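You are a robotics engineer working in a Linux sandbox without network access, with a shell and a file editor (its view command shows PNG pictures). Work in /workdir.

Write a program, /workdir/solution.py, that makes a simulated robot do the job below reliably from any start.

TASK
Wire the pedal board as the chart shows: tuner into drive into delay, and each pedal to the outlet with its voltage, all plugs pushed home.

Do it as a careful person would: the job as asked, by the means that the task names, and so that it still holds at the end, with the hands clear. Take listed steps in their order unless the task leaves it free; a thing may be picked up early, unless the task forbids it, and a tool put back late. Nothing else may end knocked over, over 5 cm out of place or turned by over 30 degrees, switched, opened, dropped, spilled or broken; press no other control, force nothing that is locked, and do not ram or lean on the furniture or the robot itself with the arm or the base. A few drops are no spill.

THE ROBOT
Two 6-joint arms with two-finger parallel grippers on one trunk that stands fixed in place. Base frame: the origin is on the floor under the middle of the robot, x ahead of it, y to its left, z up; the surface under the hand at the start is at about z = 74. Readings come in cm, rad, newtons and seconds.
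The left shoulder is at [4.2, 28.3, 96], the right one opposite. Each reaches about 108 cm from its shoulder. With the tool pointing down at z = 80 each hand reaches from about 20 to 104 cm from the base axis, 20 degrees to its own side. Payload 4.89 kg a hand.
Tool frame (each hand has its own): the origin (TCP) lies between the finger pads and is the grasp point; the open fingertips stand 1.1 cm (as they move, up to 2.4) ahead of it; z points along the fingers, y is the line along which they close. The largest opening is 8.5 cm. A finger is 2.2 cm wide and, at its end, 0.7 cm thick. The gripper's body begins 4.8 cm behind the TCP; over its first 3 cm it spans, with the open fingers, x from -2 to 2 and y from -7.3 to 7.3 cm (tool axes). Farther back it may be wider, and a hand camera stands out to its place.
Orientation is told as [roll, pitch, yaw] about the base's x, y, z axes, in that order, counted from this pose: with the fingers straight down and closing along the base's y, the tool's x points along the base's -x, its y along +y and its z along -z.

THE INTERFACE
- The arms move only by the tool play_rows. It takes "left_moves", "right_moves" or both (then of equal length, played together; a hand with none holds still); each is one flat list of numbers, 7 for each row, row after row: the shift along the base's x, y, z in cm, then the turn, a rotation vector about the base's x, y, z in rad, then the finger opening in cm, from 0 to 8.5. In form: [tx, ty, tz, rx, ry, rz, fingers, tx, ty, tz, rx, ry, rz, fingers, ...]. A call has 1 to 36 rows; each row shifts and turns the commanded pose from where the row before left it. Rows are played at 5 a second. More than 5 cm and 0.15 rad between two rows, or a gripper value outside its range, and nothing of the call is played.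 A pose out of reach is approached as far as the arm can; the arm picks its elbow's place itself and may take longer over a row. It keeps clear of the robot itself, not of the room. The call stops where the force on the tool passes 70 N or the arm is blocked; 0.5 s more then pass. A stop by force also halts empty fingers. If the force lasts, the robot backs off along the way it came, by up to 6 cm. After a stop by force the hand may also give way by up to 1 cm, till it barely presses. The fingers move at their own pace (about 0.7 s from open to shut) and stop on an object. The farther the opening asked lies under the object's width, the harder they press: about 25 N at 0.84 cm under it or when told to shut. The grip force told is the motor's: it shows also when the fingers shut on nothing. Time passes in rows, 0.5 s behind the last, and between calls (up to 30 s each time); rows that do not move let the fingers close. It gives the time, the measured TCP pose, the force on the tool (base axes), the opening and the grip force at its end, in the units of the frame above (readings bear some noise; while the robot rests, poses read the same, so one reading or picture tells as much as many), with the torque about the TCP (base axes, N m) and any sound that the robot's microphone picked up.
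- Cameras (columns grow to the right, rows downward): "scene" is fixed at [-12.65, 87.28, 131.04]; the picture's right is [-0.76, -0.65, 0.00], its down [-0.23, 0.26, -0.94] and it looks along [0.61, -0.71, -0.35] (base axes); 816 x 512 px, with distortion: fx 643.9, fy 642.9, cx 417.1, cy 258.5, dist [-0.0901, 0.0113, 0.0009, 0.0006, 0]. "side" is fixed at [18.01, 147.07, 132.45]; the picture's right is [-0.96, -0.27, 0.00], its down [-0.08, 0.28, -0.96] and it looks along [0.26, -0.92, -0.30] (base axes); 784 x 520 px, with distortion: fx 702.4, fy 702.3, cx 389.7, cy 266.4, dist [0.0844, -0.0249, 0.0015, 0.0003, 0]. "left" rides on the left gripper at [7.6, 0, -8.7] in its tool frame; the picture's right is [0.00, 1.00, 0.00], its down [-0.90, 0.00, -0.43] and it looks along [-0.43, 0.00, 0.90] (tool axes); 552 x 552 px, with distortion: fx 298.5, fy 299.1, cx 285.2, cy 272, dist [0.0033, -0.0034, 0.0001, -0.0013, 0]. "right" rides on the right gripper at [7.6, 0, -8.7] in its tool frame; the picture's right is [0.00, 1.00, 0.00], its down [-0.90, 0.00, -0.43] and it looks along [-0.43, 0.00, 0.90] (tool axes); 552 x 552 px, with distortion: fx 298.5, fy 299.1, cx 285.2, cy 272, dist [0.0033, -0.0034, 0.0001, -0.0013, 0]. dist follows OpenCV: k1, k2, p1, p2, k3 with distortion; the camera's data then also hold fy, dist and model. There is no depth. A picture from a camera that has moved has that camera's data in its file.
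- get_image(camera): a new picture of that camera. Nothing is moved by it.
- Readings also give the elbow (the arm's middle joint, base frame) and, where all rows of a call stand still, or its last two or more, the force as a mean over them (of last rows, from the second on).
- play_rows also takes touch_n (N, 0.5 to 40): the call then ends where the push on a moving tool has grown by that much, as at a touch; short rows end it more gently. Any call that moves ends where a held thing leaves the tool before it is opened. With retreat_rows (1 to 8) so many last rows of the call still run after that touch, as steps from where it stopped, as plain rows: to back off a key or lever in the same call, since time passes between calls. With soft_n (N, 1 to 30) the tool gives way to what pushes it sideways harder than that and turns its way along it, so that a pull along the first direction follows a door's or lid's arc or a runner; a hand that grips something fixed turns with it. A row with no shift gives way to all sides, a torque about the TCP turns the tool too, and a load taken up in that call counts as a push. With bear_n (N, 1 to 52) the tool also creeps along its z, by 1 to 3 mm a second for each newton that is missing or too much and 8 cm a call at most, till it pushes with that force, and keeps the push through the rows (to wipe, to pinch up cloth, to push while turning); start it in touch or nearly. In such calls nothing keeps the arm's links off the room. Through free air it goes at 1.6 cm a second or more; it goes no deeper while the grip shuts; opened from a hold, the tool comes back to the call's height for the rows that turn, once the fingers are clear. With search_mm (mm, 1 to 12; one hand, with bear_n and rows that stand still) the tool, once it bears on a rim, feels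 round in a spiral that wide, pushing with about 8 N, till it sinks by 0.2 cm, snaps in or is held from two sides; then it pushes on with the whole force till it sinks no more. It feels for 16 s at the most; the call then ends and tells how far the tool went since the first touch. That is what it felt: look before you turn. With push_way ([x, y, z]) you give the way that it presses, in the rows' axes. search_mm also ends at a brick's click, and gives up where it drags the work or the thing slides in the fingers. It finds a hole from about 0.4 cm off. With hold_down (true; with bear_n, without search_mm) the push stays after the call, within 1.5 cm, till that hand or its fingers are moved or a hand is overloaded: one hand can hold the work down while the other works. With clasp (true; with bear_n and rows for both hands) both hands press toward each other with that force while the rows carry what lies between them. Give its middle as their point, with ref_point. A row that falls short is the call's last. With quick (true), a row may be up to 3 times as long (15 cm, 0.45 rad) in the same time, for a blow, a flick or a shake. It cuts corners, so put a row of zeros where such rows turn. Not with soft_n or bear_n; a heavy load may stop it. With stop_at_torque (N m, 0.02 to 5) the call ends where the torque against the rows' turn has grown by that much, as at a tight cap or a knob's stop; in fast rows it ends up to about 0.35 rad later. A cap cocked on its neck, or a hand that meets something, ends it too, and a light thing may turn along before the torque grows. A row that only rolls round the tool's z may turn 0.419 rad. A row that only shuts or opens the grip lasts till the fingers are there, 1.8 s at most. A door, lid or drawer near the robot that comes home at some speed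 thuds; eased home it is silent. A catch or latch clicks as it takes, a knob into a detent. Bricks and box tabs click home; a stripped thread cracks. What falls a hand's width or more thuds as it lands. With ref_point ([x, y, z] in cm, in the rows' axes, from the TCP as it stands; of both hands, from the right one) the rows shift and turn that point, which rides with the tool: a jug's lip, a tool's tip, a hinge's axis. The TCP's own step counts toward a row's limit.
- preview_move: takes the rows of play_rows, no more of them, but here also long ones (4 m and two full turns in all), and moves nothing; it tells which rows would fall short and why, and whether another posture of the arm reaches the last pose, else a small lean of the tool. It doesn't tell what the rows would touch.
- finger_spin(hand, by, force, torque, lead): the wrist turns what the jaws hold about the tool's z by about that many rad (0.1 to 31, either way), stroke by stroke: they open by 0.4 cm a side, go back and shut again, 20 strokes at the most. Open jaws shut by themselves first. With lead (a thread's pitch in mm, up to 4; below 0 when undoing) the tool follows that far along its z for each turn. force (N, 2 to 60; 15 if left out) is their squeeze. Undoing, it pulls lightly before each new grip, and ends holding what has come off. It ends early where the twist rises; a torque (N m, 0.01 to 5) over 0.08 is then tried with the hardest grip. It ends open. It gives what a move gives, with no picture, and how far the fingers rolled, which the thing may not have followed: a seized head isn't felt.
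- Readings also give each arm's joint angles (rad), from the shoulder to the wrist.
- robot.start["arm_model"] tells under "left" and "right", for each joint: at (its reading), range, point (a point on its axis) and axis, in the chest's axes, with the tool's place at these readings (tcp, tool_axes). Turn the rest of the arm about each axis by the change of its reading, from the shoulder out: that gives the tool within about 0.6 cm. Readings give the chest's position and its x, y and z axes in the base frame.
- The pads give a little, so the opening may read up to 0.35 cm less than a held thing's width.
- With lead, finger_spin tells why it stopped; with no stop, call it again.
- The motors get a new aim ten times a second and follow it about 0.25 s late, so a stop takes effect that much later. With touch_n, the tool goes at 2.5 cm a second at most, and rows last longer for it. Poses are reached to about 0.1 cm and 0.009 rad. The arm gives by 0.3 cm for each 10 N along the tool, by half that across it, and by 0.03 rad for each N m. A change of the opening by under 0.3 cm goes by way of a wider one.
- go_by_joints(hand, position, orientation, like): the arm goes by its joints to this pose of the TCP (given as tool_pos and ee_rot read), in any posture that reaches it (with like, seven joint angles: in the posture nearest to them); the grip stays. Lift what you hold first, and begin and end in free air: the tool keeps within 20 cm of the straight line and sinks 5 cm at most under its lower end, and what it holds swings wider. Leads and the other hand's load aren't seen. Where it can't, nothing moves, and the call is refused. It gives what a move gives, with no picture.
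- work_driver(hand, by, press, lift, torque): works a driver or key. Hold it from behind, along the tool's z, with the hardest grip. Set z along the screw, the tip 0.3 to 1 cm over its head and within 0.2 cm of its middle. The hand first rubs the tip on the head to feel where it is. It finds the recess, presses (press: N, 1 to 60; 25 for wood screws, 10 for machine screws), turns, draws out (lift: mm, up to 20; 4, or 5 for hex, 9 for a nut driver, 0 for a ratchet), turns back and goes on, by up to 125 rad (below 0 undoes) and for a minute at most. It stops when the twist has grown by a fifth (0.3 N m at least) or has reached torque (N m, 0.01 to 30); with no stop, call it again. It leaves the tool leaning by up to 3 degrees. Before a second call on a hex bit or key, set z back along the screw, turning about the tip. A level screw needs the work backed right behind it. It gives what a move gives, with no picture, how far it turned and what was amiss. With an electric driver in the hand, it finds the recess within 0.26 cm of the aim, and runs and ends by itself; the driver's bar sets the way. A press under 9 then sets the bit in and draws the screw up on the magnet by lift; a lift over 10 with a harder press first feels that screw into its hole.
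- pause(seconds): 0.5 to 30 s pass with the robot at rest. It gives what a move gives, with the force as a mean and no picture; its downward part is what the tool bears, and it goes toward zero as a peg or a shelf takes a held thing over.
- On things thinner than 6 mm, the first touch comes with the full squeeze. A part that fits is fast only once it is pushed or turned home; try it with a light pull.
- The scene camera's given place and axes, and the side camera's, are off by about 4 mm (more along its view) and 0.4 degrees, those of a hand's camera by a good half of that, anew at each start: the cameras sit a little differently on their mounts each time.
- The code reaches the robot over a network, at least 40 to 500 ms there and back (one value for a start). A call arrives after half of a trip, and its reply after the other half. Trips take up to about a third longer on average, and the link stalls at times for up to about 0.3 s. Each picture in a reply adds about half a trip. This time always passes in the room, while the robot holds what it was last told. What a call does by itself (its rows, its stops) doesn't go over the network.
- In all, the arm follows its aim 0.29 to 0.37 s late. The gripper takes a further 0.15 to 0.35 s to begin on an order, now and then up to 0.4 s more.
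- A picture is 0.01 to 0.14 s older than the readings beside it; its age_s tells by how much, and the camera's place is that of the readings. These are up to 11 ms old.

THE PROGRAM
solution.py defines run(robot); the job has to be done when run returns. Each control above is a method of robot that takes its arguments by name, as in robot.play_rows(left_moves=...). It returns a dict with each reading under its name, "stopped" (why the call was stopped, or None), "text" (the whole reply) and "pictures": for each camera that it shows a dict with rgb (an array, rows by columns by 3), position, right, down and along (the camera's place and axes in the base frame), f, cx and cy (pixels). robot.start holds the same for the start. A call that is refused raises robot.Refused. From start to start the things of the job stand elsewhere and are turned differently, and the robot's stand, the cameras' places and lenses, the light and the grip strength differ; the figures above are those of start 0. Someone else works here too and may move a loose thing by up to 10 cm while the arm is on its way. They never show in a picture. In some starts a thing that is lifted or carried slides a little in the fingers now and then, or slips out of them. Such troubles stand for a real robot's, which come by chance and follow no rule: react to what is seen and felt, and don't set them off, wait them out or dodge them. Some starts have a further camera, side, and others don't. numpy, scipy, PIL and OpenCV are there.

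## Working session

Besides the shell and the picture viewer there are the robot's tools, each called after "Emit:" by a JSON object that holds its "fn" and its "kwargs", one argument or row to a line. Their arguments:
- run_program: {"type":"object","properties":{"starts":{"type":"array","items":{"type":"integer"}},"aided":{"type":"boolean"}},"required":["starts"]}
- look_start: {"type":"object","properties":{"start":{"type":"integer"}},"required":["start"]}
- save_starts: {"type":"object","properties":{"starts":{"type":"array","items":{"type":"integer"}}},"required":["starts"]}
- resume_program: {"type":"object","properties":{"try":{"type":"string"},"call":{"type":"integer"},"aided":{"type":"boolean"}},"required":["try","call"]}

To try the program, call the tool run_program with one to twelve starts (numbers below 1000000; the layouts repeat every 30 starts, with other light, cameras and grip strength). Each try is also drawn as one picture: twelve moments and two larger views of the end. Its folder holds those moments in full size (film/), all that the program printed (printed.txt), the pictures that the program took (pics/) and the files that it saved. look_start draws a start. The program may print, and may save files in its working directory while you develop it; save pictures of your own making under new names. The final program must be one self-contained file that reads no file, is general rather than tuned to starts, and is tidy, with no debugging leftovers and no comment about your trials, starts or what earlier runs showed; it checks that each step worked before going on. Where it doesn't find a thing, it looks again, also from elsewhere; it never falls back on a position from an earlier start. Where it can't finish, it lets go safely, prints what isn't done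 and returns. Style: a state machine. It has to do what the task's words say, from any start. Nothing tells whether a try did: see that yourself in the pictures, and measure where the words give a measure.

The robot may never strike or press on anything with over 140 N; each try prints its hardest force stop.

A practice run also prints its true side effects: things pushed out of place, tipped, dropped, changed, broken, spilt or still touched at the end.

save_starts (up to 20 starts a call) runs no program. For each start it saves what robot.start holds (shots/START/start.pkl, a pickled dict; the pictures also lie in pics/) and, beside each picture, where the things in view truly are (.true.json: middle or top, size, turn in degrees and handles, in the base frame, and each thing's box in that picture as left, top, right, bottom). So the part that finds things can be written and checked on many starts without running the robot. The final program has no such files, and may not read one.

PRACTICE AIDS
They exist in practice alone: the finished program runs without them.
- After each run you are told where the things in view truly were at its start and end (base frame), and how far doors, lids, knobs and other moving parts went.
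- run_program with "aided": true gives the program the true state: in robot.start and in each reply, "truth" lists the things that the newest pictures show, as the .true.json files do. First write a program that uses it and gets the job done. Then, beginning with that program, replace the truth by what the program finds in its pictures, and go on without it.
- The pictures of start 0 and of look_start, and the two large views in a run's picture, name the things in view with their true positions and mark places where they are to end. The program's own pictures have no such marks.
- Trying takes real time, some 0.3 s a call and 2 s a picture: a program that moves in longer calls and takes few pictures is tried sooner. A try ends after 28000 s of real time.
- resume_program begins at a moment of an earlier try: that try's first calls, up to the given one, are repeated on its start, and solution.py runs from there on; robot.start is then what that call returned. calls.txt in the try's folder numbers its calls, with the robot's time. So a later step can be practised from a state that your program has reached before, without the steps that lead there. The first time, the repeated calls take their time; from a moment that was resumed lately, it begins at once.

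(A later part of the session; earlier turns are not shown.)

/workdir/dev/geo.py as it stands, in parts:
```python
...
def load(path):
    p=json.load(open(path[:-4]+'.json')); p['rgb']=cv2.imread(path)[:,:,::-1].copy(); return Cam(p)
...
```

```bash
cd /workdir/dev; mkdir -p parts; cat > parts/a_base.py <<'E'
"""Wire the pedal board: tuner -> drive -> delay, and each pedal to the outlet with its voltage.

Lengths are in cm, angles in rad, forces in N. The hand cameras find the board and the leads;
every plug is then gripped from above, carried to its socket and pushed home.
"""
from dataclasses import dataclass, field

import cv2
import numpy as np
from scipy import ndimage, optimize
from scipy.spatial.transform import Rotation

HANDS = ("left", "right")
SIDE = {"left": 1.0, "right": -1.0}
UP = np.array([0.0, 0.0, 1.0])

# The board: where each socket lies along the row, to the left of the row's middle.
SOCKETS = {
    "tuner in": 21.9, "tuner 9V": 18.9, "tuner out": 15.9,
    "drive in": 9.7, "drive 18V": 6.7, "drive out": 3.7,
    "supply 9V": -3.1, "supply 12V": -6.1, "supply 18V": -9.1,
    "delay in": -15.9, "delay 12V": -18.9, "delay out": -21.9,
}
SOCKET_HEIGHT = 3.4
PEDAL_HEIGHT = 5.4
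PLATE_HALF_WIDTH, PLATE_DEPTH = 26.3, 13.5
TABLE_GUESS = 74.0

# The chart: the colour of each lead and the sockets it joins, left one first.
CHART = (
    ("red", "tuner out", "drive in"),
    ("blue", "drive out", "delay in"),
    ("black", "supply 12V", "delay 12V"),
    ("black", "drive 18V", "supply 18V"),
    ("black", "tuner 9V", "supply 9V"),
)

# The hand.
OPEN = 8.5
FINGER_LENGTH = 2.36      # nearly shut fingertips, ahead of the TCP
FINGER_HALF_WIDTH = 1.1
FINGER_THICKNESS = 0.7
STIFFNESS = 28.0          # N for each cm that the arm is held back
WRIST_HEIGHT = 24.2       # first wrist joint over the TCP, fingers down
ARM_LENGTH, WRIST_REACH, WRIST_OFFSET = 81.0, 10.0, 13.4


@dataclass(frozen=True)
class Shape:
    """A kind of plug. Places along it count from the front of its body towards its tip."""
    pin: float
    pin_radius: float
    body: float
    radius: float
    boot: float
    boot_radii: tuple
    cable_radius: float
    grip: float

    @property
    def tail(self):
        return -self.body - self.boot


JACK = Shape(pin=3.0, pin_radius=0.32, body=3.6, radius=0.69, boot=1.0,
             boot_radii=(0.26, 0.48), cable_radius=0.21, grip=-1.9)
BARREL = Shape(pin=0.95, pin_radius=0.275, body=2.8, radius=0.55, boot=1.05,
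               boot_radii=(0.22, 0.37), cable_radius=0.15, grip=-1.6)
SHAPES = {"red": JACK, "blue": JACK, "black": BARREL}


def heading(yaw):
    return np.array([np.cos(yaw), np.sin(yaw), 0.0])


def leftward(yaw):
    return np.array([-np.sin(yaw), np.cos(yaw), 0.0])


def wrap(angle):
    return (angle + np.pi) % (2 * np.pi) - np.pi


def turn(yaw, pitch=0.0):
    return Rotation.from_euler("xyz", [0.0, pitch, yaw])


# ---------------------------------------------------------------------------------------------
# Cameras
# ---------------------------------------------------------------------------------------------

class View:
    """A hand camera's picture and pose; `mount` corrects the pose (shift, then turn)."""

    OPEN_GRIPPER = np.array([[0, 402], [78, 380], [142, 306], [202, 306], [204, 368], [165, 445],
                             [195, 458], [375, 458], [405, 445], [366, 368], [368, 306],
                             [428, 306], [492, 380], [552, 402], [552, 552], [0, 552]]) / 552.0

    def __init__(self, picture, mount=(0.0,) * 6):
        self.picture = picture
        self.rgb = np.ascontiguousarray(picture["rgb"])
        u, _, vt = np.linalg.svd([picture["right"], picture["down"], picture["along"]])
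        self.position = np.asarray(picture["position"], float) + np.asarray(mount[:3]) @ (u @ vt)
        self.axes = Rotation.from_rotvec(np.array(mount[3:])).as_matrix() @ u @ vt

    def project(self, points):
        local = (np.asarray(points, float) - self.position) @ self.axes.T
        depth = np.maximum(local[..., 2], 1e-3)
        x, y = np.clip(local[..., 0] / depth, -2, 2), np.clip(local[..., 1] / depth, -2, 2)
        k1, k2, p1, p2, k3 = self.picture.get("dist", (0.0,) * 5)
        r2 = x * x + y * y
        radial = 1 + r2 * (k1 + r2 * (k2 + r2 * k3))
        xd = x * radial + 2 * p1 * x * y + p2 * (r2 + 2 * x * x)
        yd = y * radial + p1 * (r2 + 2 * y * y) + 2 * p2 * x * y
        f = self.picture["f"]
        return np.stack([f * xd + self.picture["cx"],
                         self.picture.get("fy", f) * yd + self.picture["cy"]], axis=-1)

    def sample(self, points, image=None, order=cv2.INTER_CUBIC):
        """The picture's values at a 2-D array of points in the room."""
        pixels = self.project(points).astype(np.float32)
        image = self.rgb if image is None else image
        return cv2.remap(image, pixels[..., 0], pixels[..., 1], order).astype(np.float32)

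    def sees(self, points):
        """Which of a 2-D array of points are in the picture and clear of the open gripper."""
        rows, columns = self.rgb.shape[:2]
        mask = np.zeros((rows, columns), np.uint8)
        mask[3:-3, 3:-3] = 1
        cv2.fillPoly(mask, [np.int32(self.OPEN_GRIPPER * [columns, rows])], 0)
        return self.sample(points, mask, cv2.INTER_NEAREST) > 0


class Grid:
    """A level grid of points: rows run along `yaw`, columns to the left of it."""

    def __init__(self, origin, yaw, ahead, across, step):
        self.origin, self.yaw, self.step = np.asarray(origin, float), yaw, step
        self.ahead = np.arange(ahead[0], ahead[1] + step / 2, step)
        self.across = np.arange(across[0], across[1] + step / 2, step)
        self.points = (self.origin + self.ahead[:, None, None] * heading(yaw)
                       + self.across[None, :, None] * leftward(yaw))

    def read(self, image, points, outside=0.0):
        """The values of an image on this grid at any points of the room."""
        offset = np.asarray(points)[..., :2] - self.origin[:2]
        rows = (offset @ heading(self.yaw)[:2] - self.ahead[0]) / self.step
        columns = (offset @ leftward(self.yaw)[:2] - self.across[0]) / self.step
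        values = ndimage.map_coordinates(image, [rows.ravel(), columns.ravel()], order=1,
                                         cval=outside, output=np.float32)
        return values.reshape(rows.shape)


# ---------------------------------------------------------------------------------------------
# The board
# ---------------------------------------------------------------------------------------------

@dataclass
class Board:
    """The middle of the row of sockets, and the way in which plugs go in."""
    middle: np.ndarray
    yaw: float

    @property
    def table(self):
        return self.middle[2] - SOCKET_HEIGHT

    def socket(self, name):
        return self.middle + SOCKETS[name] * leftward(self.yaw)

    def place(self, ahead, across, height):
        return (self.middle + ahead * heading(self.yaw) + across * leftward(self.yaw)
                + (height - SOCKET_HEIGHT) * UP)

    def local(self, points):
        """How far points lie ahead of the sockets' face and to the left of its middle."""
        offset = np.asarray(points)[..., :2] - self.middle[:2]
        return offset @ heading(self.yaw)[:2], offset @ leftward(self.yaw)[:2]

    def distance(self, points):
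        """How far points lie from the board, seen from above."""
        ahead, across = self.local(points)
        return np.hypot(np.maximum(np.maximum(-0.6 - ahead, ahead - PLATE_DEPTH), 0),
                        np.maximum(np.abs(across) - PLATE_HALF_WIDTH, 0))


def spot_board(views):
    """A rough board from the tops of the purple drive and the green delay, or None."""
    grid = Grid([0, 0, TABLE_GUESS + PEDAL_HEIGHT], 0.0, (35, 115), (-60, 60), 0.25)
    found = {}
    for name in ("drive 18V", "delay 12V"):
        mask = np.zeros(grid.points.shape[:2], bool)
        for view in views:
            red, green, blue = np.moveaxis(view.sample(grid.points), -1, 0) + 10
            if name == "delay 12V":
                coloured = (green > 1.2 * red) & (green > 1.2 * blue)
            else:
                coloured = (red > 1.2 * green) & (blue > 1.1 * green)
            mask |= coloured & view.sees(grid.points)
        cover = cv2.blur(mask.astype(np.float32), (int(9 / grid.step), int(13 / grid.step)))
        found[name] = np.roll(cover, -int(round(SOCKETS[name] / grid.step)), axis=1)
    both = np.sqrt(np.maximum(found["drive 18V"] * found["delay 12V"], 0))
    row, column = np.unravel_index(np.argmax(both), both.shape)
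    if both[row, column] < 0.25:
        return None
    return Board(grid.points[row, column] - [4.5, 0, PEDAL_HEIGHT - SOCKET_HEIGHT], 0.0)


def match_sockets(view, board):
    """The board, moved to where its row of dark holes in bright rings fits the picture best."""
    grid = Grid(board.middle, board.yaw, (-9, 9), (-28, 28), 0.08)
    grey = cv2.cvtColor(view.rgb, cv2.COLOR_RGB2GRAY)
    ring = [view.sample(grid.points + 0.46 * (np.cos(a) * leftward(board.yaw) + np.sin(a) * UP), grey)
            for a in np.arange(8) * np.pi / 4]
    ring, hole = np.min(ring, axis=0), view.sample(grid.points, grey)
    contrast = np.clip((ring - hole) / (ring + hole + 20), 0, 0.35) * view.sees(grid.points)
    contrast = cv2.GaussianBlur(contrast, (0, 0), 1.0)
    shifts = Grid(board.middle, board.yaw, (-5, 5), (-4.5, 4.5), 0.1).points
    best = (0.0, None)
    for yaw in board.yaw + np.arange(-0.16, 0.161, 0.01):
        score = sum(grid.read(contrast, shifts + across * leftward(yaw)) for across in SOCKETS.values())
        index = np.unravel_index(np.argmax(score), score.shape)
        if score[index] > best[0]:
            best = (score[index], Board(shifts[index], yaw))
    return best[1] if best[0] > 0.8 else None


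def find_hole(view, board, name, reach=0.6):
    """The pixel of an empty socket's middle, looked for within `reach` of its place, or None."""
    step, half = 0.025, 21
    span = np.arange(-reach - half * step, reach + (half + 0.5) * step, step)
    middle, side = board.socket(name), leftward(board.yaw)
    points = middle + span[:, None, None] * UP + span[None, :, None] * side
    ray = middle - view.position
    if ray @ heading(board.yaw) < 0.42 * np.linalg.norm(ray) or not view.sees(points).all():
        return None
    radius = np.hypot(*np.mgrid[-half:half + 1, -half:half + 1]) * step
    template = np.clip((radius - 0.33) / 0.1, -1, 1).astype(np.float32)
    score = cv2.matchTemplate(view.sample(points).mean(axis=2), template, cv2.TM_CCOEFF_NORMED,
                              mask=(radius < 0.5).astype(np.float32))
    score = np.nan_to_num(score, nan=0.0, posinf=0.0, neginf=0.0)
    row, column = np.unravel_index(np.argmax(score), score.shape)
    if score[row, column] < 0.9 or not 0 < min(row, column) <= max(row, column) < len(score) - 1:
        return None
    height = span[row + half] + step * peak_offset(score[row - 1:row + 2, column])
    across = span[column + half] + step * peak_offset(score[row, column - 1:column + 2])
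    return view.project(middle + height * UP + across * side)


def peak_offset(three):
    return 0.5 * (three[0] - three[2]) / min(three[0] - 2 * three[1] + three[2], -1e-9)


def calibrate(shots, board, mounts):
    """Fit the board and both cameras' mounts to the holes in `shots`, pairs of hand and picture.

    Returns the board, the mounts and, for each hand, in how many of its pictures the fit holds.
    """
    def unpack(values):
        return Board(values[:3], values[3]), {"left": values[4:10], "right": values[10:16]}

    def misses(values):
        trial, trial_mounts = unpack(values)
        return [View(picture, trial_mounts[hand]).project([trial.socket(name) for name in holes])
                - np.array(list(holes.values())) for hand, picture, holes in sightings]

    def residuals(values):
        mount_spread = np.tile([0.2] * 3 + [0.004] * 3, 2)
        return np.concatenate([miss.ravel() / 0.3 for miss in misses(values)]
                              + [values[4:] / mount_spread, [(values[2] - SOCKET_HEIGHT - TABLE_GUESS) / 0.5]])

    values = np.concatenate([board.middle, [board.yaw], mounts["left"], mounts["right"]])
    for reach in (0.7, 0.35):
        board, mounts = unpack(values)
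        sightings = []
        for hand, picture in shots:
            view = View(picture, mounts[hand])
            holes = {name: find_hole(view, board, name, reach) for name in SOCKETS}
            holes = {name: pixel for name, pixel in holes.items() if pixel is not None}
            if holes:
                sightings.append((hand, picture, holes))
        values = optimize.least_squares(residuals, values, loss="soft_l1", x_scale="jac").x
    good = dict.fromkeys(HANDS, 0)
    for (hand, _, _), miss in zip(sightings, misses(values)):
        good[hand] += int(np.sum(np.linalg.norm(miss, axis=1) < 0.8) >= 2)
    return *unpack(values), good

E
cat > parts/c_arms.py <<'E'

# ---------------------------------------------------------------------------------------------
# The arms
# ---------------------------------------------------------------------------------------------

@dataclass
class Pose:
    position: np.ndarray
    yaw: float = 0.0
    pitch: float = 0.0

    def shifted(self, shift):
        return Pose(self.position + shift, self.yaw, self.pitch)

    def at_height(self, z):
        return self.shifted((z - self.position[2]) * UP)


class Arms:
    """Moves the hands through poses, and keeps track of what they were last told."""

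    def __init__(self, robot):
        self.robot, self.reading = robot, robot.start
        self.mounts = {hand: np.zeros(6) for hand in HANDS}
        self.openings = {hand: min(self.width(hand), OPEN) for hand in HANDS}
        self.aims = {hand: self.pose(hand) for hand in HANDS}
        self.told_turns = {hand: self.rotation(hand) for hand in HANDS}
        chest = np.array(robot.start["chest position"])
        axes = np.array(robot.start["chest axes"])
        self.bases = {hand: chest + robot.start["arm_model"][hand]["point"][0] @ axes for hand in HANDS}

    def position(self, hand):
        return np.array(self.reading[hand + "_tool_pos"], float)

    def rotation(self, hand):
        return Rotation.from_euler("xyz", self.reading[hand + "_ee_rot"])

    def pose(self, hand):
        _, pitch, yaw = self.reading[hand + "_ee_rot"]
        return Pose(self.position(hand), yaw, pitch)

    def width(self, hand):
        return self.reading[hand + "_gripper_width"]

    def force(self, hand):
        return np.array(self.reading.get(hand + "_mean force", self.reading[hand + "_force"]), float)

    def slack(self, hand, pose):
        """How much farther than `pose` the arm could stretch; below 0 it is out of reach."""
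        tool = turn(pose.yaw, pose.pitch).apply(UP)
        wrist = pose.position + (WRIST_HEIGHT - WRIST_REACH) * tool - self.bases[hand]
        radial = np.sqrt(max(wrist[0] ** 2 + wrist[1] ** 2 - WRIST_OFFSET ** 2, 1.0))
        return ARM_LENGTH - np.hypot(radial - WRIST_REACH, wrist[2] + WRIST_REACH)

    def look(self, hand):
        return View(self.robot.get_image(camera=hand)["pictures"][hand], self.mounts[hand])

    def move(self, paths, openings=None, step=4.5, rest=0, **options):
        """Take each hand in `paths` through its list of poses. True unless the move was stopped."""
        self.openings.update(openings or {})
        tracks = {hand: self.track(self.aims[hand], path, step) for hand, path in paths.items()}
        count = max(len(track) for track in tracks.values()) + rest
        tracks = {hand: track + track[-1:] * (count - len(track)) for hand, track in tracks.items()}
        for first in range(0, count, 36):
            parts = {hand: track[first:first + 36] for hand, track in tracks.items()}
            rows = {hand + "_moves": self.rows(hand, part) for hand, part in parts.items()}
            self.reading = self.robot.play_rows(**rows, **options)
            stopped = self.reading["stopped"] is not None
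            for hand, part in parts.items():
                self.take_note(hand, part[-1], stopped)
            if stopped:
                return False
        return True

    def grip(self, hand, opening):
        self.move({hand: [self.aims[hand]]}, {hand: opening})
        return self.width(hand)

    @staticmethod
    def track(start, path, step):
        """Poses along a path, one for each row."""
        track = []
        for goal in path:
            shift, yaw, pitch = goal.position - start.position, goal.yaw - start.yaw, goal.pitch - start.pitch
            count = int(max(1, np.ceil(np.linalg.norm(shift) / step), np.ceil(np.hypot(yaw, pitch) / 0.13)))
            track += [Pose(start.position + part * shift, start.yaw + part * yaw, start.pitch + part * pitch)
                      for part in np.arange(1, count + 1) / count]
            start = goal
        return track

    def rows(self, hand, track):
        rows, position, rotation = [], self.aims[hand].position, self.told_turns[hand]
        for pose in track:
            twist = (turn(pose.yaw, pose.pitch) * rotation.inv()).as_rotvec()
            twist *= min(1.0, 0.149 / max(np.linalg.norm(twist), 1e-9))
            rows += [*(pose.position - position), *twist, self.openings[hand]]
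            position, rotation = pose.position, Rotation.from_rotvec(twist) * rotation
        return [float(value) for value in rows]

    def take_note(self, hand, goal, stopped):
        """Update the commanded pose: it is the goal, unless the hand shows that it is not."""
        miss = self.position(hand) - goal.position
        free = np.linalg.norm(self.force(hand)) < 2.5
        if stopped or (free and np.linalg.norm(miss) > 0.5):
            pose = self.pose(hand)
            if abs(pose.yaw - goal.yaw) > np.pi and abs(pose.yaw) > 2.5:
                pose.yaw = goal.yaw + wrap(pose.yaw - goal.yaw)
            self.aims[hand], self.told_turns[hand] = pose, self.rotation(hand)
            return
        self.aims[hand], self.told_turns[hand] = goal, turn(goal.yaw, goal.pitch)
        if free:
            self.aims[hand] = goal.shifted(0.25 * miss)
            twist = (self.rotation(hand) * self.told_turns[hand].inv()).as_rotvec()
            self.told_turns[hand] = Rotation.from_rotvec(0.25 * twist) * self.told_turns[hand]

E
cat > parts/x_aided.py <<'E'

def tplugs(reply):
    out=[];lead=None;k=-1
    for t in reply['truth']:
        if 'lead' in t['name']: lead=t;k+=1
        elif 'plug' in t['name']:
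            col='black' if 'power' in t['name'] else lead['name'].split()[0]
            c=np.array(t['centre']); yaw=np.radians(t['yaw']+90); sh=SHAPES[col]; half=(sh.pin-sh.tail)/2
            ends=np.array(lead['corners'])
            d=lambda y: np.min(np.linalg.norm(ends[:,:2]-(c-half*heading(y))[:2],axis=1))
            if d(yaw+np.pi)<d(yaw): yaw=wrap(yaw+np.pi)
            out.append(dict(lead=k,col=col,front=c+(half-sh.pin)*heading(yaw),yaw=wrap(yaw),tilt=t['tilt']))
    return out
class Spy:
    def __init__(s,r): s.r=r; s.start=r.start; s.log=[]
    def play_rows(s,**k):
        o=s.r.play_rows(**k); s.log.append({a:b for a,b in o.items() if a!='pictures'}); return o
    def get_image(s,**k):
        o=s.r.get_image(**k); s.pic=o; s.log.append(dict(o,camera=k['camera'])); return o
def run(robot):
    import pickle
    robot=Spy(robot)
    try: main(robot)
    finally: pickle.dump(robot.log,open('log.pkl','wb'))
def main(robot):
    A=Arms(robot)
    A.move({h:[Pose(np.array([60,20*SIDE[h],104.]))] for h in HANDS},dict.fromkeys(HANDS,OPEN))
    board=spot_board([A.look(h) for h in HANDS]); print(board)
    def park(h): return Pose(board.place(-20,SIDE[h]*44,28))
    shots=[]
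    for h in HANDS:
        o=[x for x in HANDS if x!=h][0]
        for k,(d,z,yaw,pitch) in enumerate([(9,12,0,-0.7),(1,10.5,0.8,-0.4),(1,10.5,-0.8,-0.4),(1.5,10.5,0,0)]):
            p=Pose(board.place(0,SIDE[h]*13,z)-d*heading(board.yaw+yaw),board.yaw+yaw,pitch)
            A.move({h:[p],o:[park(o)]} if k==0 else {h:[p]}); v=A.look(h); shots.append((h,v.picture))
            if k==0 and h=='left': board=match_sockets(v,board); print(board)
    board,A.mounts,good=calibrate(shots,board,A.mounts); print(board,A.mounts,good)
    h='right'
    def use(hn,p):
        o=[x for x in HANDS if x!=hn][0]
        A.move({hn:[p],o:[park(o)]},{hn:OPEN})
    for lead,(col,sa,sb) in zip((0,1,4,3,2),CHART):
        sh=SHAPES[col]
        ps=[p for p in tplugs(robot.pic)]
        idx=[i for i,p in enumerate(ps) if p['lead']==lead]
        idx.sort(key=lambda i:-ps[i]['front'][1])
        jobs=list(zip(idx,(sa,sb)))
        jobs.sort(key=lambda j:-abs(ps[j[0]]['front'][1]-board.socket(j[1])[1]))
        for i,s in jobs:
            p=tplugs(robot.pic)[i]; S=board.socket(s)
            h=max(HANDS,key=lambda h:min(A.slack(h,Pose(p['front']+2*UP)),A.slack(h,Pose(S+[-1.5,0,2]))))
            print('==',col,s,h,np.round(p['front'],1),round(p['yaw'],2),p['tilt'],[round(A.slack(h,Pose(q)),1) for q in(p['front']+2*UP,S+[-1.5,0,2])])
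            use(h,Pose(np.array([board.middle[0]-15,(S[1]+p['front'][1])/2,board.table+28]))); A.look(h)
            p=tplugs(robot.pic)[i]; g=p['front']+sh.grip*heading(p['yaw'])
            A.move({h:[Pose(g+4*heading(p['yaw']),p['yaw']).at_height(board.table+11)]}); A.look(h)
            p=tplugs(robot.pic)[i]; g=Pose(p['front']+sh.grip*heading(p['yaw']),p['yaw']); z0=board.table+FINGER_LENGTH
            A.move({h:[g.at_height(z0+6)]*2+[g.at_height(z0+2)]},{h:2*sh.radius+0.9})
            ok=A.move({h:[g.at_height(z0+0.12)]},step=0.5,rest=2); f=A.force(h)
            w=A.grip(h,0); z=A.position(h)[2]-board.table-sh.radius
            print('  down',ok,f,'w',w,A.reading[h+'_grip_force'],'dz',round(z,2))
            def inhand(tag):
                A.look(h); p=tplugs(robot.pic)[i]; q=A.rotation(h).inv().apply(p['front']-A.position(h))
                print('  ',tag,'in hand',np.round(q-[-sh.grip,0,-z],2),'tilt',p['tilt'],'yaw',round(np.degrees(wrap(p['yaw']-A.pose(h).yaw))),'w',A.width(h),A.force(h)); return p
            inhand('grip')
            pre=Pose(S-(sh.pin+0.6-sh.grip)*heading(board.yaw)+z*UP,board.yaw); zc=board.table+8.5
            way=[g.at_height(zc)]
            if g.position[0]>board.middle[0]-8: way.append(Pose(np.array([board.middle[0]-8,g.position[1],zc]),g.yaw))
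            A.move({h:way},step=2); inhand('lift')
            A.move({h:[pre.at_height(zc),pre]},step=2); p=inhand('pre')
            if abs(p['front'][2]-S[2])<1 and A.width(h)>0.9:
                pre=pre.shifted((S[2]-p['front'][2])*UP*(abs(p['front'][2]-S[2])>0.12))
                A.move({h:[pre.shifted(1.05*heading(board.yaw))]},step=0.3,rest=2); print('   probe',np.round(A.position(h)-pre.position-[0.6,0,0],2),A.force(h))
                if A.force(h)[0]>-10:
                    A.move({h:[pre.shifted((0.6+sh.pin+0.75)*heading(board.yaw))]},step=0.4,rest=2); print('   push',np.round(A.position(h)-pre.position-[0.6+sh.pin,0,0],2),A.force(h))
                    A.move({h:[Pose(A.position(h),board.yaw).shifted(0.1*heading(board.yaw))]},step=0.4)
            A.grip(h,2*sh.radius+0.9); A.move({h:[A.aims[h].at_height(board.table+11)]}); A.move({h:[Pose(S+[2,0,0]).at_height(board.table+11)]},{h:OPEN}); A.look(h)
            p=tplugs(robot.pic)[i]; print('   end',np.round(p['front']-S,2),p['tilt'],round(p['yaw'],2))
    use(h,Pose(board.place(-15,0,28))); A.look(h)
E
cat parts/a_base.py parts/c_arms.py parts/x_aided.py > ../solution.py; cd ..; python3 - <<'E'
import solution as S, pickle, time, numpy as np
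for i in range(20):
    s=pickle.load(open(f'shots/{i}/start.pkl','rb')); t=time.time()
    b=S.spot_board([S.View(s['pictures'][h]) for h in S.HANDS]); print(i,b and b.middle,round(time.time()-t,2))
log=pickle.load(open('runs/002_start0/log.pkl','rb'))
t=time.time(); b=S.match_sockets(S.View(log[6][3]),S.Board(np.array([73,-6.,77.4]),0)); print(b,time.time()-t)
print(S.calibrate([('left',l[3]) for l in log[:8]],b,{h:np.zeros(6) for h in S.HANDS}),time.time()-t)
E
```

```text
0 [72.5  -7.75 77.4 ] 1.94
1 [72.5   3.25 77.4 ] 1.52
2 [77.25  4.5  77.4 ] 0.15
3 [72.25  3.25 77.4 ] 0.2
4 [87.5  1.  77.4] 0.65
5 [77.75  2.25 77.4 ] 0.14
6 [72.  -9.5 77.4] 0.34
7 [78.    1.25 77.4 ] 0.14
8 [67.5  2.  77.4] 0.13
9 [81.75 -0.5  77.4 ] 0.14
10 [72.5   2.75 77.4 ] 0.14
11 [77.75  2.25 77.4 ] 0.14
12 [77.5 -3.  77.4] 0.31
13 [87.5  2.5 77.4] 0.14
14 [82.25  2.   77.4 ] 0.17
15 [67.75  2.25 77.4 ] 0.28
16 [72.5   2.25 77.4 ] 0.14
17 [87.25  2.75 77.4 ] 0.15
18 [82.5 -2.5 77.4] 0.19
19 [83.  -2.  77.4] 0.13
Board(middle=array([71.6, -8.2, 77.4]), yaw=np.float64(1.3877787807814457e-16)) 1.476701259613037
(Board(middle=array([71.52440364, -8.04015984, 77.40808034]), yaw=np.float64(0.00048565373101320316)), {'left': array([ 0.06726354,  0.04333038, -0.20456009,  0.00051339, -0.00456775,
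        0.00056961]), 'right': array([0., 0., 0., 0., 0., 0.])}, {'left': 8, 'right': 0}) 3.325084924697876
```

Emit:
{"fn": "run_program", "kwargs": {
  "starts": [1,4,12,19],
  "aided": true
}}

```text
start 1: the program ran to its end; ended at 321 s after 211 calls; force stops 0; side effects: none; picture: runs/004_start1/film.png
truly, at the start (base frame, cm): red patch lead middle [50.2, 16.0, 74.3]; jack plug middle [62.1, 20.8, 74.7], turned -90.0 degrees; jack plug middle [62.1, 11.1, 74.7], turned -90.0 degrees; blue patch lead middle [53.0, -0.9, 74.4]; jack plug middle [65.1, 3.0, 74.7], turned -94.0 degrees; jack plug middle [64.4, -6.7, 74.7], turned -94.0 degrees; power lead middle [55.4, 31.0, 74.2]; power plug middle [63.2, 40.0, 74.6], turned -65.0 degrees; power plug middle [67.3, 31.3, 74.6], turned -65.0 degrees; power lead middle [49.5, -5.8, 74.2]; power plug middle [60.4, -1.0, 74.6], turned -89.0 degrees; power plug middle [60.3, -10.6, 74.6], turned -90.0 degrees; power lead middle [53.8, -32.1, 74.2]; power plug middle [60.2, -22.1, 74.6], turned -56.0 degrees; power plug middle [65.5, -30.1, 74.6], turned -56.0 degrees
truly, at the end (base frame, cm): red patch lead middle [59.0, 15.0, 75.7]; jack plug middle [70.7, 18.0, 77.4], turned -90.0 degrees; jack plug middle [70.7, 11.8, 77.4], turned -90.0 degrees; blue patch lead middle [59.9, -3.7, 75.7]; jack plug middle [70.7, 5.8, 77.4], turned -90.0 degrees; jack plug middle [70.7, -13.8, 77.4], turned -90.0 degrees; power lead middle [60.4, 10.2, 76.3]; power plug middle [70.1, 21.0, 77.4], turned -90.0 degrees; power plug middle [70.1, -1.0, 77.4], turned -91.0 degrees; power lead middle [60.0, -0.8, 75.6]; power plug middle [70.1, 8.8, 77.4], turned -90.0 degrees; power plug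 middle [70.0, -7.0, 77.3], turned -89.0 degrees; power lead middle [59.5, -10.1, 75.7]; power plug middle [70.1, -4.0, 77.4], turned -90.0 degrees; power plug middle [70.1, -16.8, 77.4], turned -90.0 degrees
58  -5.64   5.6 ]
   end [ 0.22 -0.04 -0.01] 90 0.0
== black delay 12V right [ 66.9 -30.4  74.6] -0.77 90 [np.float64(30.2), np.float64(23.3)]
  down True [-0.21 -0.12 -0.03] w 1.12 21.9 dz 1.87
   grip in hand [0.01 0.07 0.04] tilt 90 yaw 0 w 1.12 [-0.1  0.2 -0.6]
   lift in hand [ 0.03 -0.02  0.03] tilt 90 yaw 0 w 1.12 [ 0.4 -0.5 -0.2]
   pre in hand [0.06 0.04 0.01] tilt 90 yaw 0 w 1.12 [ 1.  -0.5 -0.8]
   probe [ 0.37 -0.04 -0.02] [-1.46 -2.04  0.42]
   push [ 0.31 -0.04 -0.  ] [-12.87  -4.08   3.52]
   end [ 0.34 -0.04 -0.01] 90 0.0
== black drive 18V left [61.8 -1.  74.6] 0.02 90 [np.float64(21.6), np.float64(19.8)]
  down True [ 0.14  0.32 -0.23] w 1.14 22.2 dz 1.93
   grip in hand [-0.03  0.    0.05] tilt 90 yaw 0 w 1.14 [-0.2 -0.8  0. ]
   lift in hand [-0.02 -0.01  0.05] tilt 90 yaw 0 w 1.14 [ 0.1 -0.3  0.6]
   pre in hand [0.08 0.03 0.08] tilt 90 yaw 0 w 1.14 [0.6 0.1 0. ]
   probe [ 0.39 -0.05 -0.03] [-3.97 -0.05  1.18]
   push [ 0.13 -0.08 -0.04] [-17.83   0.27   3.81]
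   end [ 0.09 -0.04 -0.01] 90 0.0
== black supply 18V right [ 61.8 -10.7  74.6] -0.02 90 [np.float64(28.2), np.float64(19.0)]
  down True [ 2.12 -1.81  6.41] w 1.17 21.9 dz 2.24
   grip in hand [0.08 0.   0.12] tilt 92 yaw 0 w 1.17 [ 4.22 -2.82  8.36]
   lift in hand [0.13 0.11 0.33] tilt 96 yaw 3 w 1.17 [-0.3 -0.4 -0.1]
   pre in hand [0.2  0.1  0.25] tilt 96 yaw 4 w 1.17 [ 0.1 -0.3 -0.8]
   probe [ 0.36 -0.02 -0.22] [-4.15 -1.86 -2.38]
   push [ 0.06 -0.04 -0.16] [-17.58  -3.23   1.08]
   end [ 0.15 -0.02 -0.11] 93 0.02
== black supply 9V left [68.6 31.9 74.6] 0.44 90 [np.float64(28.8), np.float64(14.8)]
  down True [-0.07  0.38 -0.44] w 1.13 21.8 dz 2.01
   grip in hand [-0.07  0.05  0.04] tilt 90 yaw 0 w 1.13 [-0.1 -0.4 -0.1]
   lift in hand [-0.03 -0.01  0.02] tilt 90 yaw 0 w 1.13 [0.7 0.6 0.6]
   pre in hand [-0.05  0.03  0.05] tilt 90 yaw 1 w 1.13 [ 0.4 -0.8 -0.9]
   probe [ 0.32 -0.04 -0.06] [-2.16 -2.08  1.64]
   push [ 0.25 -0.06 -0.02] [-12.65  -2.67   1.88]
   end [ 0.19 -0.07 -0.01] 90 -0.02
== black tuner 9V left [62.3 33.1 74.6] 1.41 90 [np.float64(35.3), np.float64(24.4)]
  down True [ 0.07 -0.2  -0.02] w 1.14 21.9 dz 1.87
   grip in hand [0.08 0.02 0.05] tilt 90 yaw 0 w 1.14 [0.3 0.1 0.8]
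   lift in hand [ 0.1  -0.03 -0.04] tilt 91 yaw 0 w 1.14 [-0.5 -0.1 -0.3]
   pre in hand [ 0.04  0.   -0.02] tilt 90 yaw 0 w 1.14 [1.  0.4 0.4]
   probe [ 0.3  -0.05 -0.07] [-4.93 -2.67  0.95]
   push [-0.04 -0.1  -0.04] [-19.2    0.07   4.4 ]
   end [-0.03 -0.04 -0.01] 91 0.0

start 4: the program ran to its end; ended at 314 s after 211 calls; force stops 0; side effects: none; picture: runs/004_start4/film.png
truly, at the start (base frame, cm): red patch lead middle [66.5, 4.6, 74.4]; jack plug middle [76.9, 12.0, 74.7], turned -77.0 degrees; jack plug middle [79.2, 2.6, 74.7], turned -77.0 degrees; blue patch lead middle [66.8, -13.8, 74.3]; jack plug middle [78.5, -8.6, 74.7], turned -88.0 degrees; jack plug middle [78.8, -18.2, 74.7], turned -88.0 degrees; power lead middle [56.3, 16.1, 73.7]; power plug middle [61.7, 26.7, 74.6], turned -52.0 degrees; power plug middle [67.7, 19.2, 74.6], turned -52.0 degrees; power lead middle [66.6, 2.5, 74.2]; power plug middle [77.6, 6.8, 74.6], turned -92.0 degrees; power plug middle [77.2, -2.8, 74.6], turned -92.0 degrees; power lead middle [62.7, -32.4, 74.2]; power plug middle [70.6, -23.5, 74.6], turned -66.0 degrees; power plug middle [74.6, -32.2, 74.6], turned -66.0 degrees
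truly, at the end (base frame, cm): red patch lead middle [75.7, 18.3, 75.4]; jack plug middle [84.0, 16.2, 74.7], turned -164.0 degrees; jack plug middle [85.7, 11.8, 77.4], turned -90.0 degrees; blue patch lead middle [74.9, -4.0, 75.8]; jack plug middle [85.7, 5.8, 77.4], turned -90.0 degrees; jack plug middle [85.7, -13.8, 77.4], turned -90.0 degrees; power lead middle [75.4, 10.0, 76.3]; power plug middle [85.1, 21.0, 77.4], turned -90.0 degrees; power plug middle [85.1, -1.0, 77.4], turned -90.0 degrees; power lead middle [74.6, 1.0, 75.7]; power plug middle [85.1, 8.8, 77.4], turned -90.0 degrees; power plug middle [84.8, -6.9, 77.5], turned -93.0 degrees; power lead middle [80.2, -9.9, 79.0]; power plug middle [85.1, -4.0, 77.3], turned -89.0 degrees; power plug middle [85.1, -16.8, 77.4], turned -90.0 degrees
8  -3.68   3.79]
   end [ 0.17 -0.05 -0.03] 90 0.0
== black delay 12V right [ 75.9 -32.8  74.6] -1.1 90 [np.float64(21.6), np.float64(9.0)]
  down True [-0.19  0.31  0.08] w 1.12 25.5 dz 1.96
   grip in hand [ 0.   -0.04  0.02] tilt 90 yaw 0 w 1.12 [-0.6  0.5 -0.1]
   lift in hand [-0.03  0.04  0.05] tilt 90 yaw 0 w 1.12 [ 0.3  0.2 -0.6]
   pre in hand [0.02 0.06 0.03] tilt 91 yaw 0 w 1.12 [-0.8  0.2 -0.4]
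   probe [ 0.44 -0.04 -0.04] [-2.19 -1.44 -1.26]
   push [ 0.27 -0.05 -0.03] [-15.74  -3.8    3.45]
   end [ 0.27 -0.05 -0.03] 90 0.0
== black supply 18V right [78.6 -2.9 74.6] -0.03 90 [np.float64(9.4), np.float64(5.4)]
  down True [-0.08  0.09  0.  ] w 1.16 25.5 dz 1.96
   grip in hand [-0.02  0.04  0.01] tilt 90 yaw 0 w 1.16 [ 0.5 -0.3 -0.9]
   lift in hand [-0.03  0.01  0.03] tilt 90 yaw 0 w 1.16 [ 0.4 -0.2  0.3]
   pre in hand [-0.    0.03 -0.04] tilt 90 yaw 0 w 1.16 [-1.1 -0.5  0.1]
   probe [ 0.36 -0.05 -0.04] [-3.1  -1.74  0.32]
   push [ 0.1  -0.05 -0.09] [-20.18  -3.4    3.3 ]
   end [-0.11 -0.02  0.07] 88 -0.05
== black drive 18V left [79.2  7.1 74.6] 0.1 90 [np.float64(10.8), np.float64(6.0)]
  down True [ 3.3  -0.14  7.89] w 1.08 25.6 dz 2.38
   grip in hand [-0.2 -0.   0. ] tilt 90 yaw 0 w 1.08 [ 3.58 -1.63  8.38]
   lift in hand [-0.25  0.01  0.05] tilt 89 yaw 0 w 1.08 [-0.4  1.  -0.1]
   pre in hand [-0.17  0.02 -0.03] tilt 89 yaw 0 w 1.08 [ 0.1 -1.  -0.2]
   probe [ 0.39 -0.05  0.  ] [-1.04 -1.02  0.23]
   push [ 0.27 -0.07  0.03] [-17.08   0.69   2.83]
   end [ 0.07 -0.04 -0.03] 89 0.0
== black supply 9V right [68.9 20.1 74.6] 0.65 90 [np.float64(3.5), np.float64(2.7)]
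  down True [ 0.    0.24 -0.19] w 1.1 25.4 dz 1.94
   grip in hand [-0.03  0.02  0.02] tilt 90 yaw 0 w 1.1 [-1.1 -0.8 -0.2]
   lift in hand [-0.06 -0.06 -0.01] tilt 90 yaw 0 w 1.1 [ 0.4 -0.4 -0.2]
   pre in hand [-0.08  0.02 -0.04] tilt 91 yaw 0 w 1.1 [0.2 0.6 0.3]
   probe [ 0.41 -0.03 -0.07] [-2.45 -2.08 -0.34]
   push [ 0.2  -0.04 -0.03] [-17.97  -4.93   2.97]
   end [ 0.15 -0.07 -0.03] 90 -0.02
== black tuner 9V left [62.1 27.  74.6] 1.78 90 [np.float64(34.3), np.float64(9.9)]
  down True [ 0.16  0.21 -0.11] w 1.11 26.2 dz 1.97
   grip in hand [0.06 0.02 0.01] tilt 90 yaw 0 w 1.11 [0.2 0.3 0.5]
   lift in hand [ 0.1   0.03 -0.03] tilt 90 yaw 0 w 1.11 [-0.6  0.2 -0.4]
   pre in hand [0.13 0.03 0.01] tilt 90 yaw 0 w 1.16 [ 0.  -0.6  0.5]
   probe [ 0.26 -0.07 -0.01] [-5.4  -1.89  1.05]
   push [ 0.01 -0.06 -0.09] [-21.31  -0.96   2.14]
   end [-0.02 -0.04 -0.03] 90 0.0

start 12: the program ran to its end; ended at 297 s after 208 calls; force stops 0; side effects: none; picture: runs/004_start12/film.png
truly, at the start (base frame, cm): red patch lead middle [54.3, 18.0, 74.3]; jack plug middle [67.0, 16.9, 74.7], turned -117.0 degrees; jack plug middle [62.7, 8.3, 74.7], turned -117.0 degrees; blue patch lead middle [56.3, -14.0, 74.8]; jack plug middle [68.8, -11.5, 74.7], turned -101.0 degrees; jack plug middle [67.0, -20.8, 74.7], turned -101.0 degrees; power lead middle [61.8, 20.2, 74.7]; power plug middle [67.0, 30.8, 74.6], turned -51.0 degrees; power plug middle [73.0, 23.4, 74.6], turned -51.0 degrees; power lead middle [58.6, -8.4, 74.2]; power plug middle [70.4, -6.7, 74.6], turned -105.0 degrees; power plug middle [67.9, -15.9, 74.6], turned -105.0 degrees; power lead middle [47.1, -20.5, 74.0]; power plug middle [59.0, -20.2, 74.6], turned -112.0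 degrees; power plug middle [55.4, -29.0, 74.6], turned -112.0 degrees
truly, at the end (base frame, cm): red patch lead middle [63.8, 10.2, 75.9]; jack plug middle [75.4, 13.0, 77.4], turned -89.0 degrees; jack plug middle [75.7, 6.8, 77.4], turned -90.0 degrees; blue patch lead middle [64.9, -8.7, 75.8]; jack plug middle [75.7, 0.8, 77.4], turned -90.0 degrees; jack plug middle [75.7, -18.8, 77.4], turned -90.0 degrees; power lead middle [70.5, 12.3, 76.3]; power plug middle [75.1, 16.0, 77.4], turned -90.0 degrees; power plug middle [75.3, 21.5, 74.8], turned -3.0 degrees; power lead middle [65.0, -5.9, 75.6]; power plug middle [75.1, 3.8, 77.4], turned -90.0 degrees; power plug middle [75.1, -12.0, 77.3], turned -89.0 degrees; power lead middle [64.5, -15.3, 75.7]; power plug middle [75.1, -9.0, 77.4], turned -90.0 degrees; power plug middle [75.1, -21.8, 77.4], turned -90.0 degrees
 -0.03 -0.12] [-2.55  1.11 -2.58]
   push [-0.02  0.01 -0.08] [-20.53  -2.54   2.19]
   end [-0.02 -0.   -0.03] 90 0.0
== black delay 12V right [ 56.4 -30.5  74.6] -1.24 90 [np.float64(40.8), np.float64(19.7)]
  down True [ 0.   -0.75  1.06] w 1.18 26.8 dz 1.85
   grip in hand [-0.11 -0.04  0.02] tilt 90 yaw 0 w 1.18 [-0.5 -0.9  2.6]
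   lift in hand [-0.08 -0.04 -0.04] tilt 90 yaw 0 w 1.18 [ 0.7 -0.4 -0.7]
   pre in hand [-0.12  0.03 -0.02] tilt 90 yaw 0 w 1.18 [-0.5  0.7  0.3]
   probe [ 0.33 -0.   -0.24] [-4.6  -0.01  0.11]
   push [ 0.01  0.01 -0.25] [-21.4   -0.7    3.18]
   end [-0.09 -0.   -0.03] 90 0.0
== black drive 18V left [71.8 -7.1 74.6] -0.26 90 [np.float64(9.9), np.float64(12.9)]
  down True [ 0.1  -0.14  0.16] w 1.16 26.9 dz 1.85
   grip in hand [0.03 0.   0.02] tilt 90 yaw 0 w 1.16 [ 0.3 -0.3 -0.6]
   lift in hand [0.03 0.01 0.02] tilt 89 yaw 0 w 1.16 [ 0.6 -0.1 -0.4]
   pre in hand [-0.03  0.02 -0.06] tilt 90 yaw 0 w 1.16 [ 0.3 -0.3 -0.2]
   probe [ 0.29 -0.   -0.02] [-4.02 -0.3   0.06]
   push [ 0.06 -0.   -0.  ] [-19.4    2.05   4.57]
   end [ 0.06 -0.   -0.03] 90 0.0
== black supply 18V right [ 69.3 -16.3  74.6] -0.23 90 [np.float64(23.8), np.float64(16.4)]
  down True [-0.8  -0.03  6.43] w 1.17 26.7 dz 2.11
   grip in hand [-0.03  0.02  0.12] tilt 95 yaw 0 w 1.17 [-0.79 -1.57  6.71]
   lift in hand [-0.    0.    0.13] tilt 95 yaw 0 w 1.17 [ 1.1 -0.2 -0.4]
   pre in hand [ 0.03 -0.02  0.06] tilt 95 yaw 1 w 1.17 [ 0.3  0.7 -0.2]
   probe [ 0.3   0.01 -0.26] [-5.18  0.54 -2.35]
   push [ 0.01  0.01 -0.17] [-25.31  -1.9   -0.22]
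   end [-0.04  0.02 -0.13] 93 0.02
== black supply 9V left [75.4 22.9 74.7] 1.62 83 [np.float64(20.1), np.float64(7.6)]
  down True [-10.2    5.62  24.51] w 3.59 4.8 dz 3.14
   grip in hand [-0.03  0.05  0.14] tilt 83 yaw 0 w 3.59 [-9.35  5.39 22.83]
   lift in hand [-0.32 -7.03 -4.5 ] tilt 83 yaw 0 w 3.47 [-0.4 -0.3 -0.1]
   pre in hand [ 0.64 28.92 -2.88] tilt 83 yaw 93 w 3.47 [ 0.1 -0.2 -0.8]
   end [-1.13 28.94 -2.73] 83 1.62
== black tuner 9V left [67.4 30.5 74.6] 1.41 90 [np.float64(29.8), np.float64(18.1)]
  down True [-0.77  0.11  1.36] w 1.12 27.2 dz 1.84
   grip in hand [-0.16 -0.03  0.02] tilt 90 yaw 0 w 1.12 [-0.1 -0.4  0.4]
   lift in hand [-0.15  0.03 -0.01] tilt 90 yaw 0 w 1.12 [ 0.5  0.6 -0.8]
   pre in hand [-3.07  0.06  0.01] tilt 90 yaw 180 w 1.19 [-0.1  0.9  0.4]
   probe [ 0.4  -0.02 -0.11] [-1.36 -0.91 -1.79]
   push [ 0.33 -0.03 -0.1 ] [-15.24   1.4   -0.51]
   end [ 0.13 -0.   -0.03] 89 0.0

start 19: the program crashed; ended at 6 s after 5 calls; force stops 0; side effects: none; picture: runs/004_start19/film.png
truly, at the start (base frame, cm): red patch lead middle [57.3, 0.9, 74.4]; jack plug middle [69.1, 5.8, 74.7], turned -90.0 degrees; jack plug middle [69.1, -3.9, 74.7], turned -90.0 degrees; blue patch lead middle [60.4, -19.2, 74.3]; jack plug middle [71.3, -12.7, 74.7], turned -81.0 degrees; jack plug middle [72.8, -22.2, 74.7], turned -81.0 degrees; power lead middle [73.2, 36.6, 74.2]; power plug middle [84.8, 39.4, 74.6], turned -100.0 degrees; power plug middle [83.1, 29.9, 74.6], turned -100.0 degrees; power lead middle [57.7, -4.3, 74.2]; power plug middle [68.4, 0.6, 74.6], turned -89.0 degrees; power plug middle [68.6, -9.0, 74.6], turned -89.0 degrees; power lead middle [68.7, -43.5, 74.2]; power plug middle [75.5, -33.8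, 74.6], turned -58.0 degrees; power plug middle [80.5, -41.9, 74.6], turned -58.0 degrees
truly, at the end (base frame, cm): red patch lead middle [57.3, 0.9, 74.4]; jack plug middle [69.1, 5.8, 74.7], turned -90.0 degrees; jack plug middle [69.1, -3.9, 74.7], turned -90.0 degrees; blue patch lead middle [60.4, -19.2, 74.3]; jack plug middle [71.3, -12.7, 74.7], turned -81.0 degrees; jack plug middle [72.8, -22.2, 74.7], turned -81.0 degrees; power lead middle [73.2, 36.6, 74.2]; power plug middle [84.8, 39.4, 74.6], turned -100.0 degrees; power plug middle [83.1, 29.9, 74.6], turned -100.0 degrees; power lead middle [57.7, -4.3, 74.2]; power plug middle [68.4, 0.6, 74.6], turned -89.0 degrees; power plug middle [68.6, -9.0, 74.6], turned -89.0 degrees; power lead middle [68.7, -43.5, 74.2]; power plug middle [75.5, -33.8, 74.6], turned -58.0 degrees; power plug middle [80.5, -41.9, 74.6], turned -58.0 degrees; wiring chart middle [109.2, -2.2, 87.3], turned -88.0 degrees
Board(middle=array([83.25, -1.5 , 77.4 ]), yaw=0.0)
None
Traceback (most recent call last):
  File "solution.py", line 425, in run
    try: main(robot)
         ~~~~^^^^^^^
  File "solution.py", line 436, in main
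    p=Pose(board.place(0,SIDE[h]*13,z)-d*heading(board.yaw+yaw),board.yaw+yaw,pitch)
           ^^^^^^^^^^^
AttributeError: 'NoneType' object has no attribute 'place'
```

```bash
cd /workdir; ls runs
```

```text
002_start0
003_start0
004_start1
004_start12
004_start19
004_start4
```

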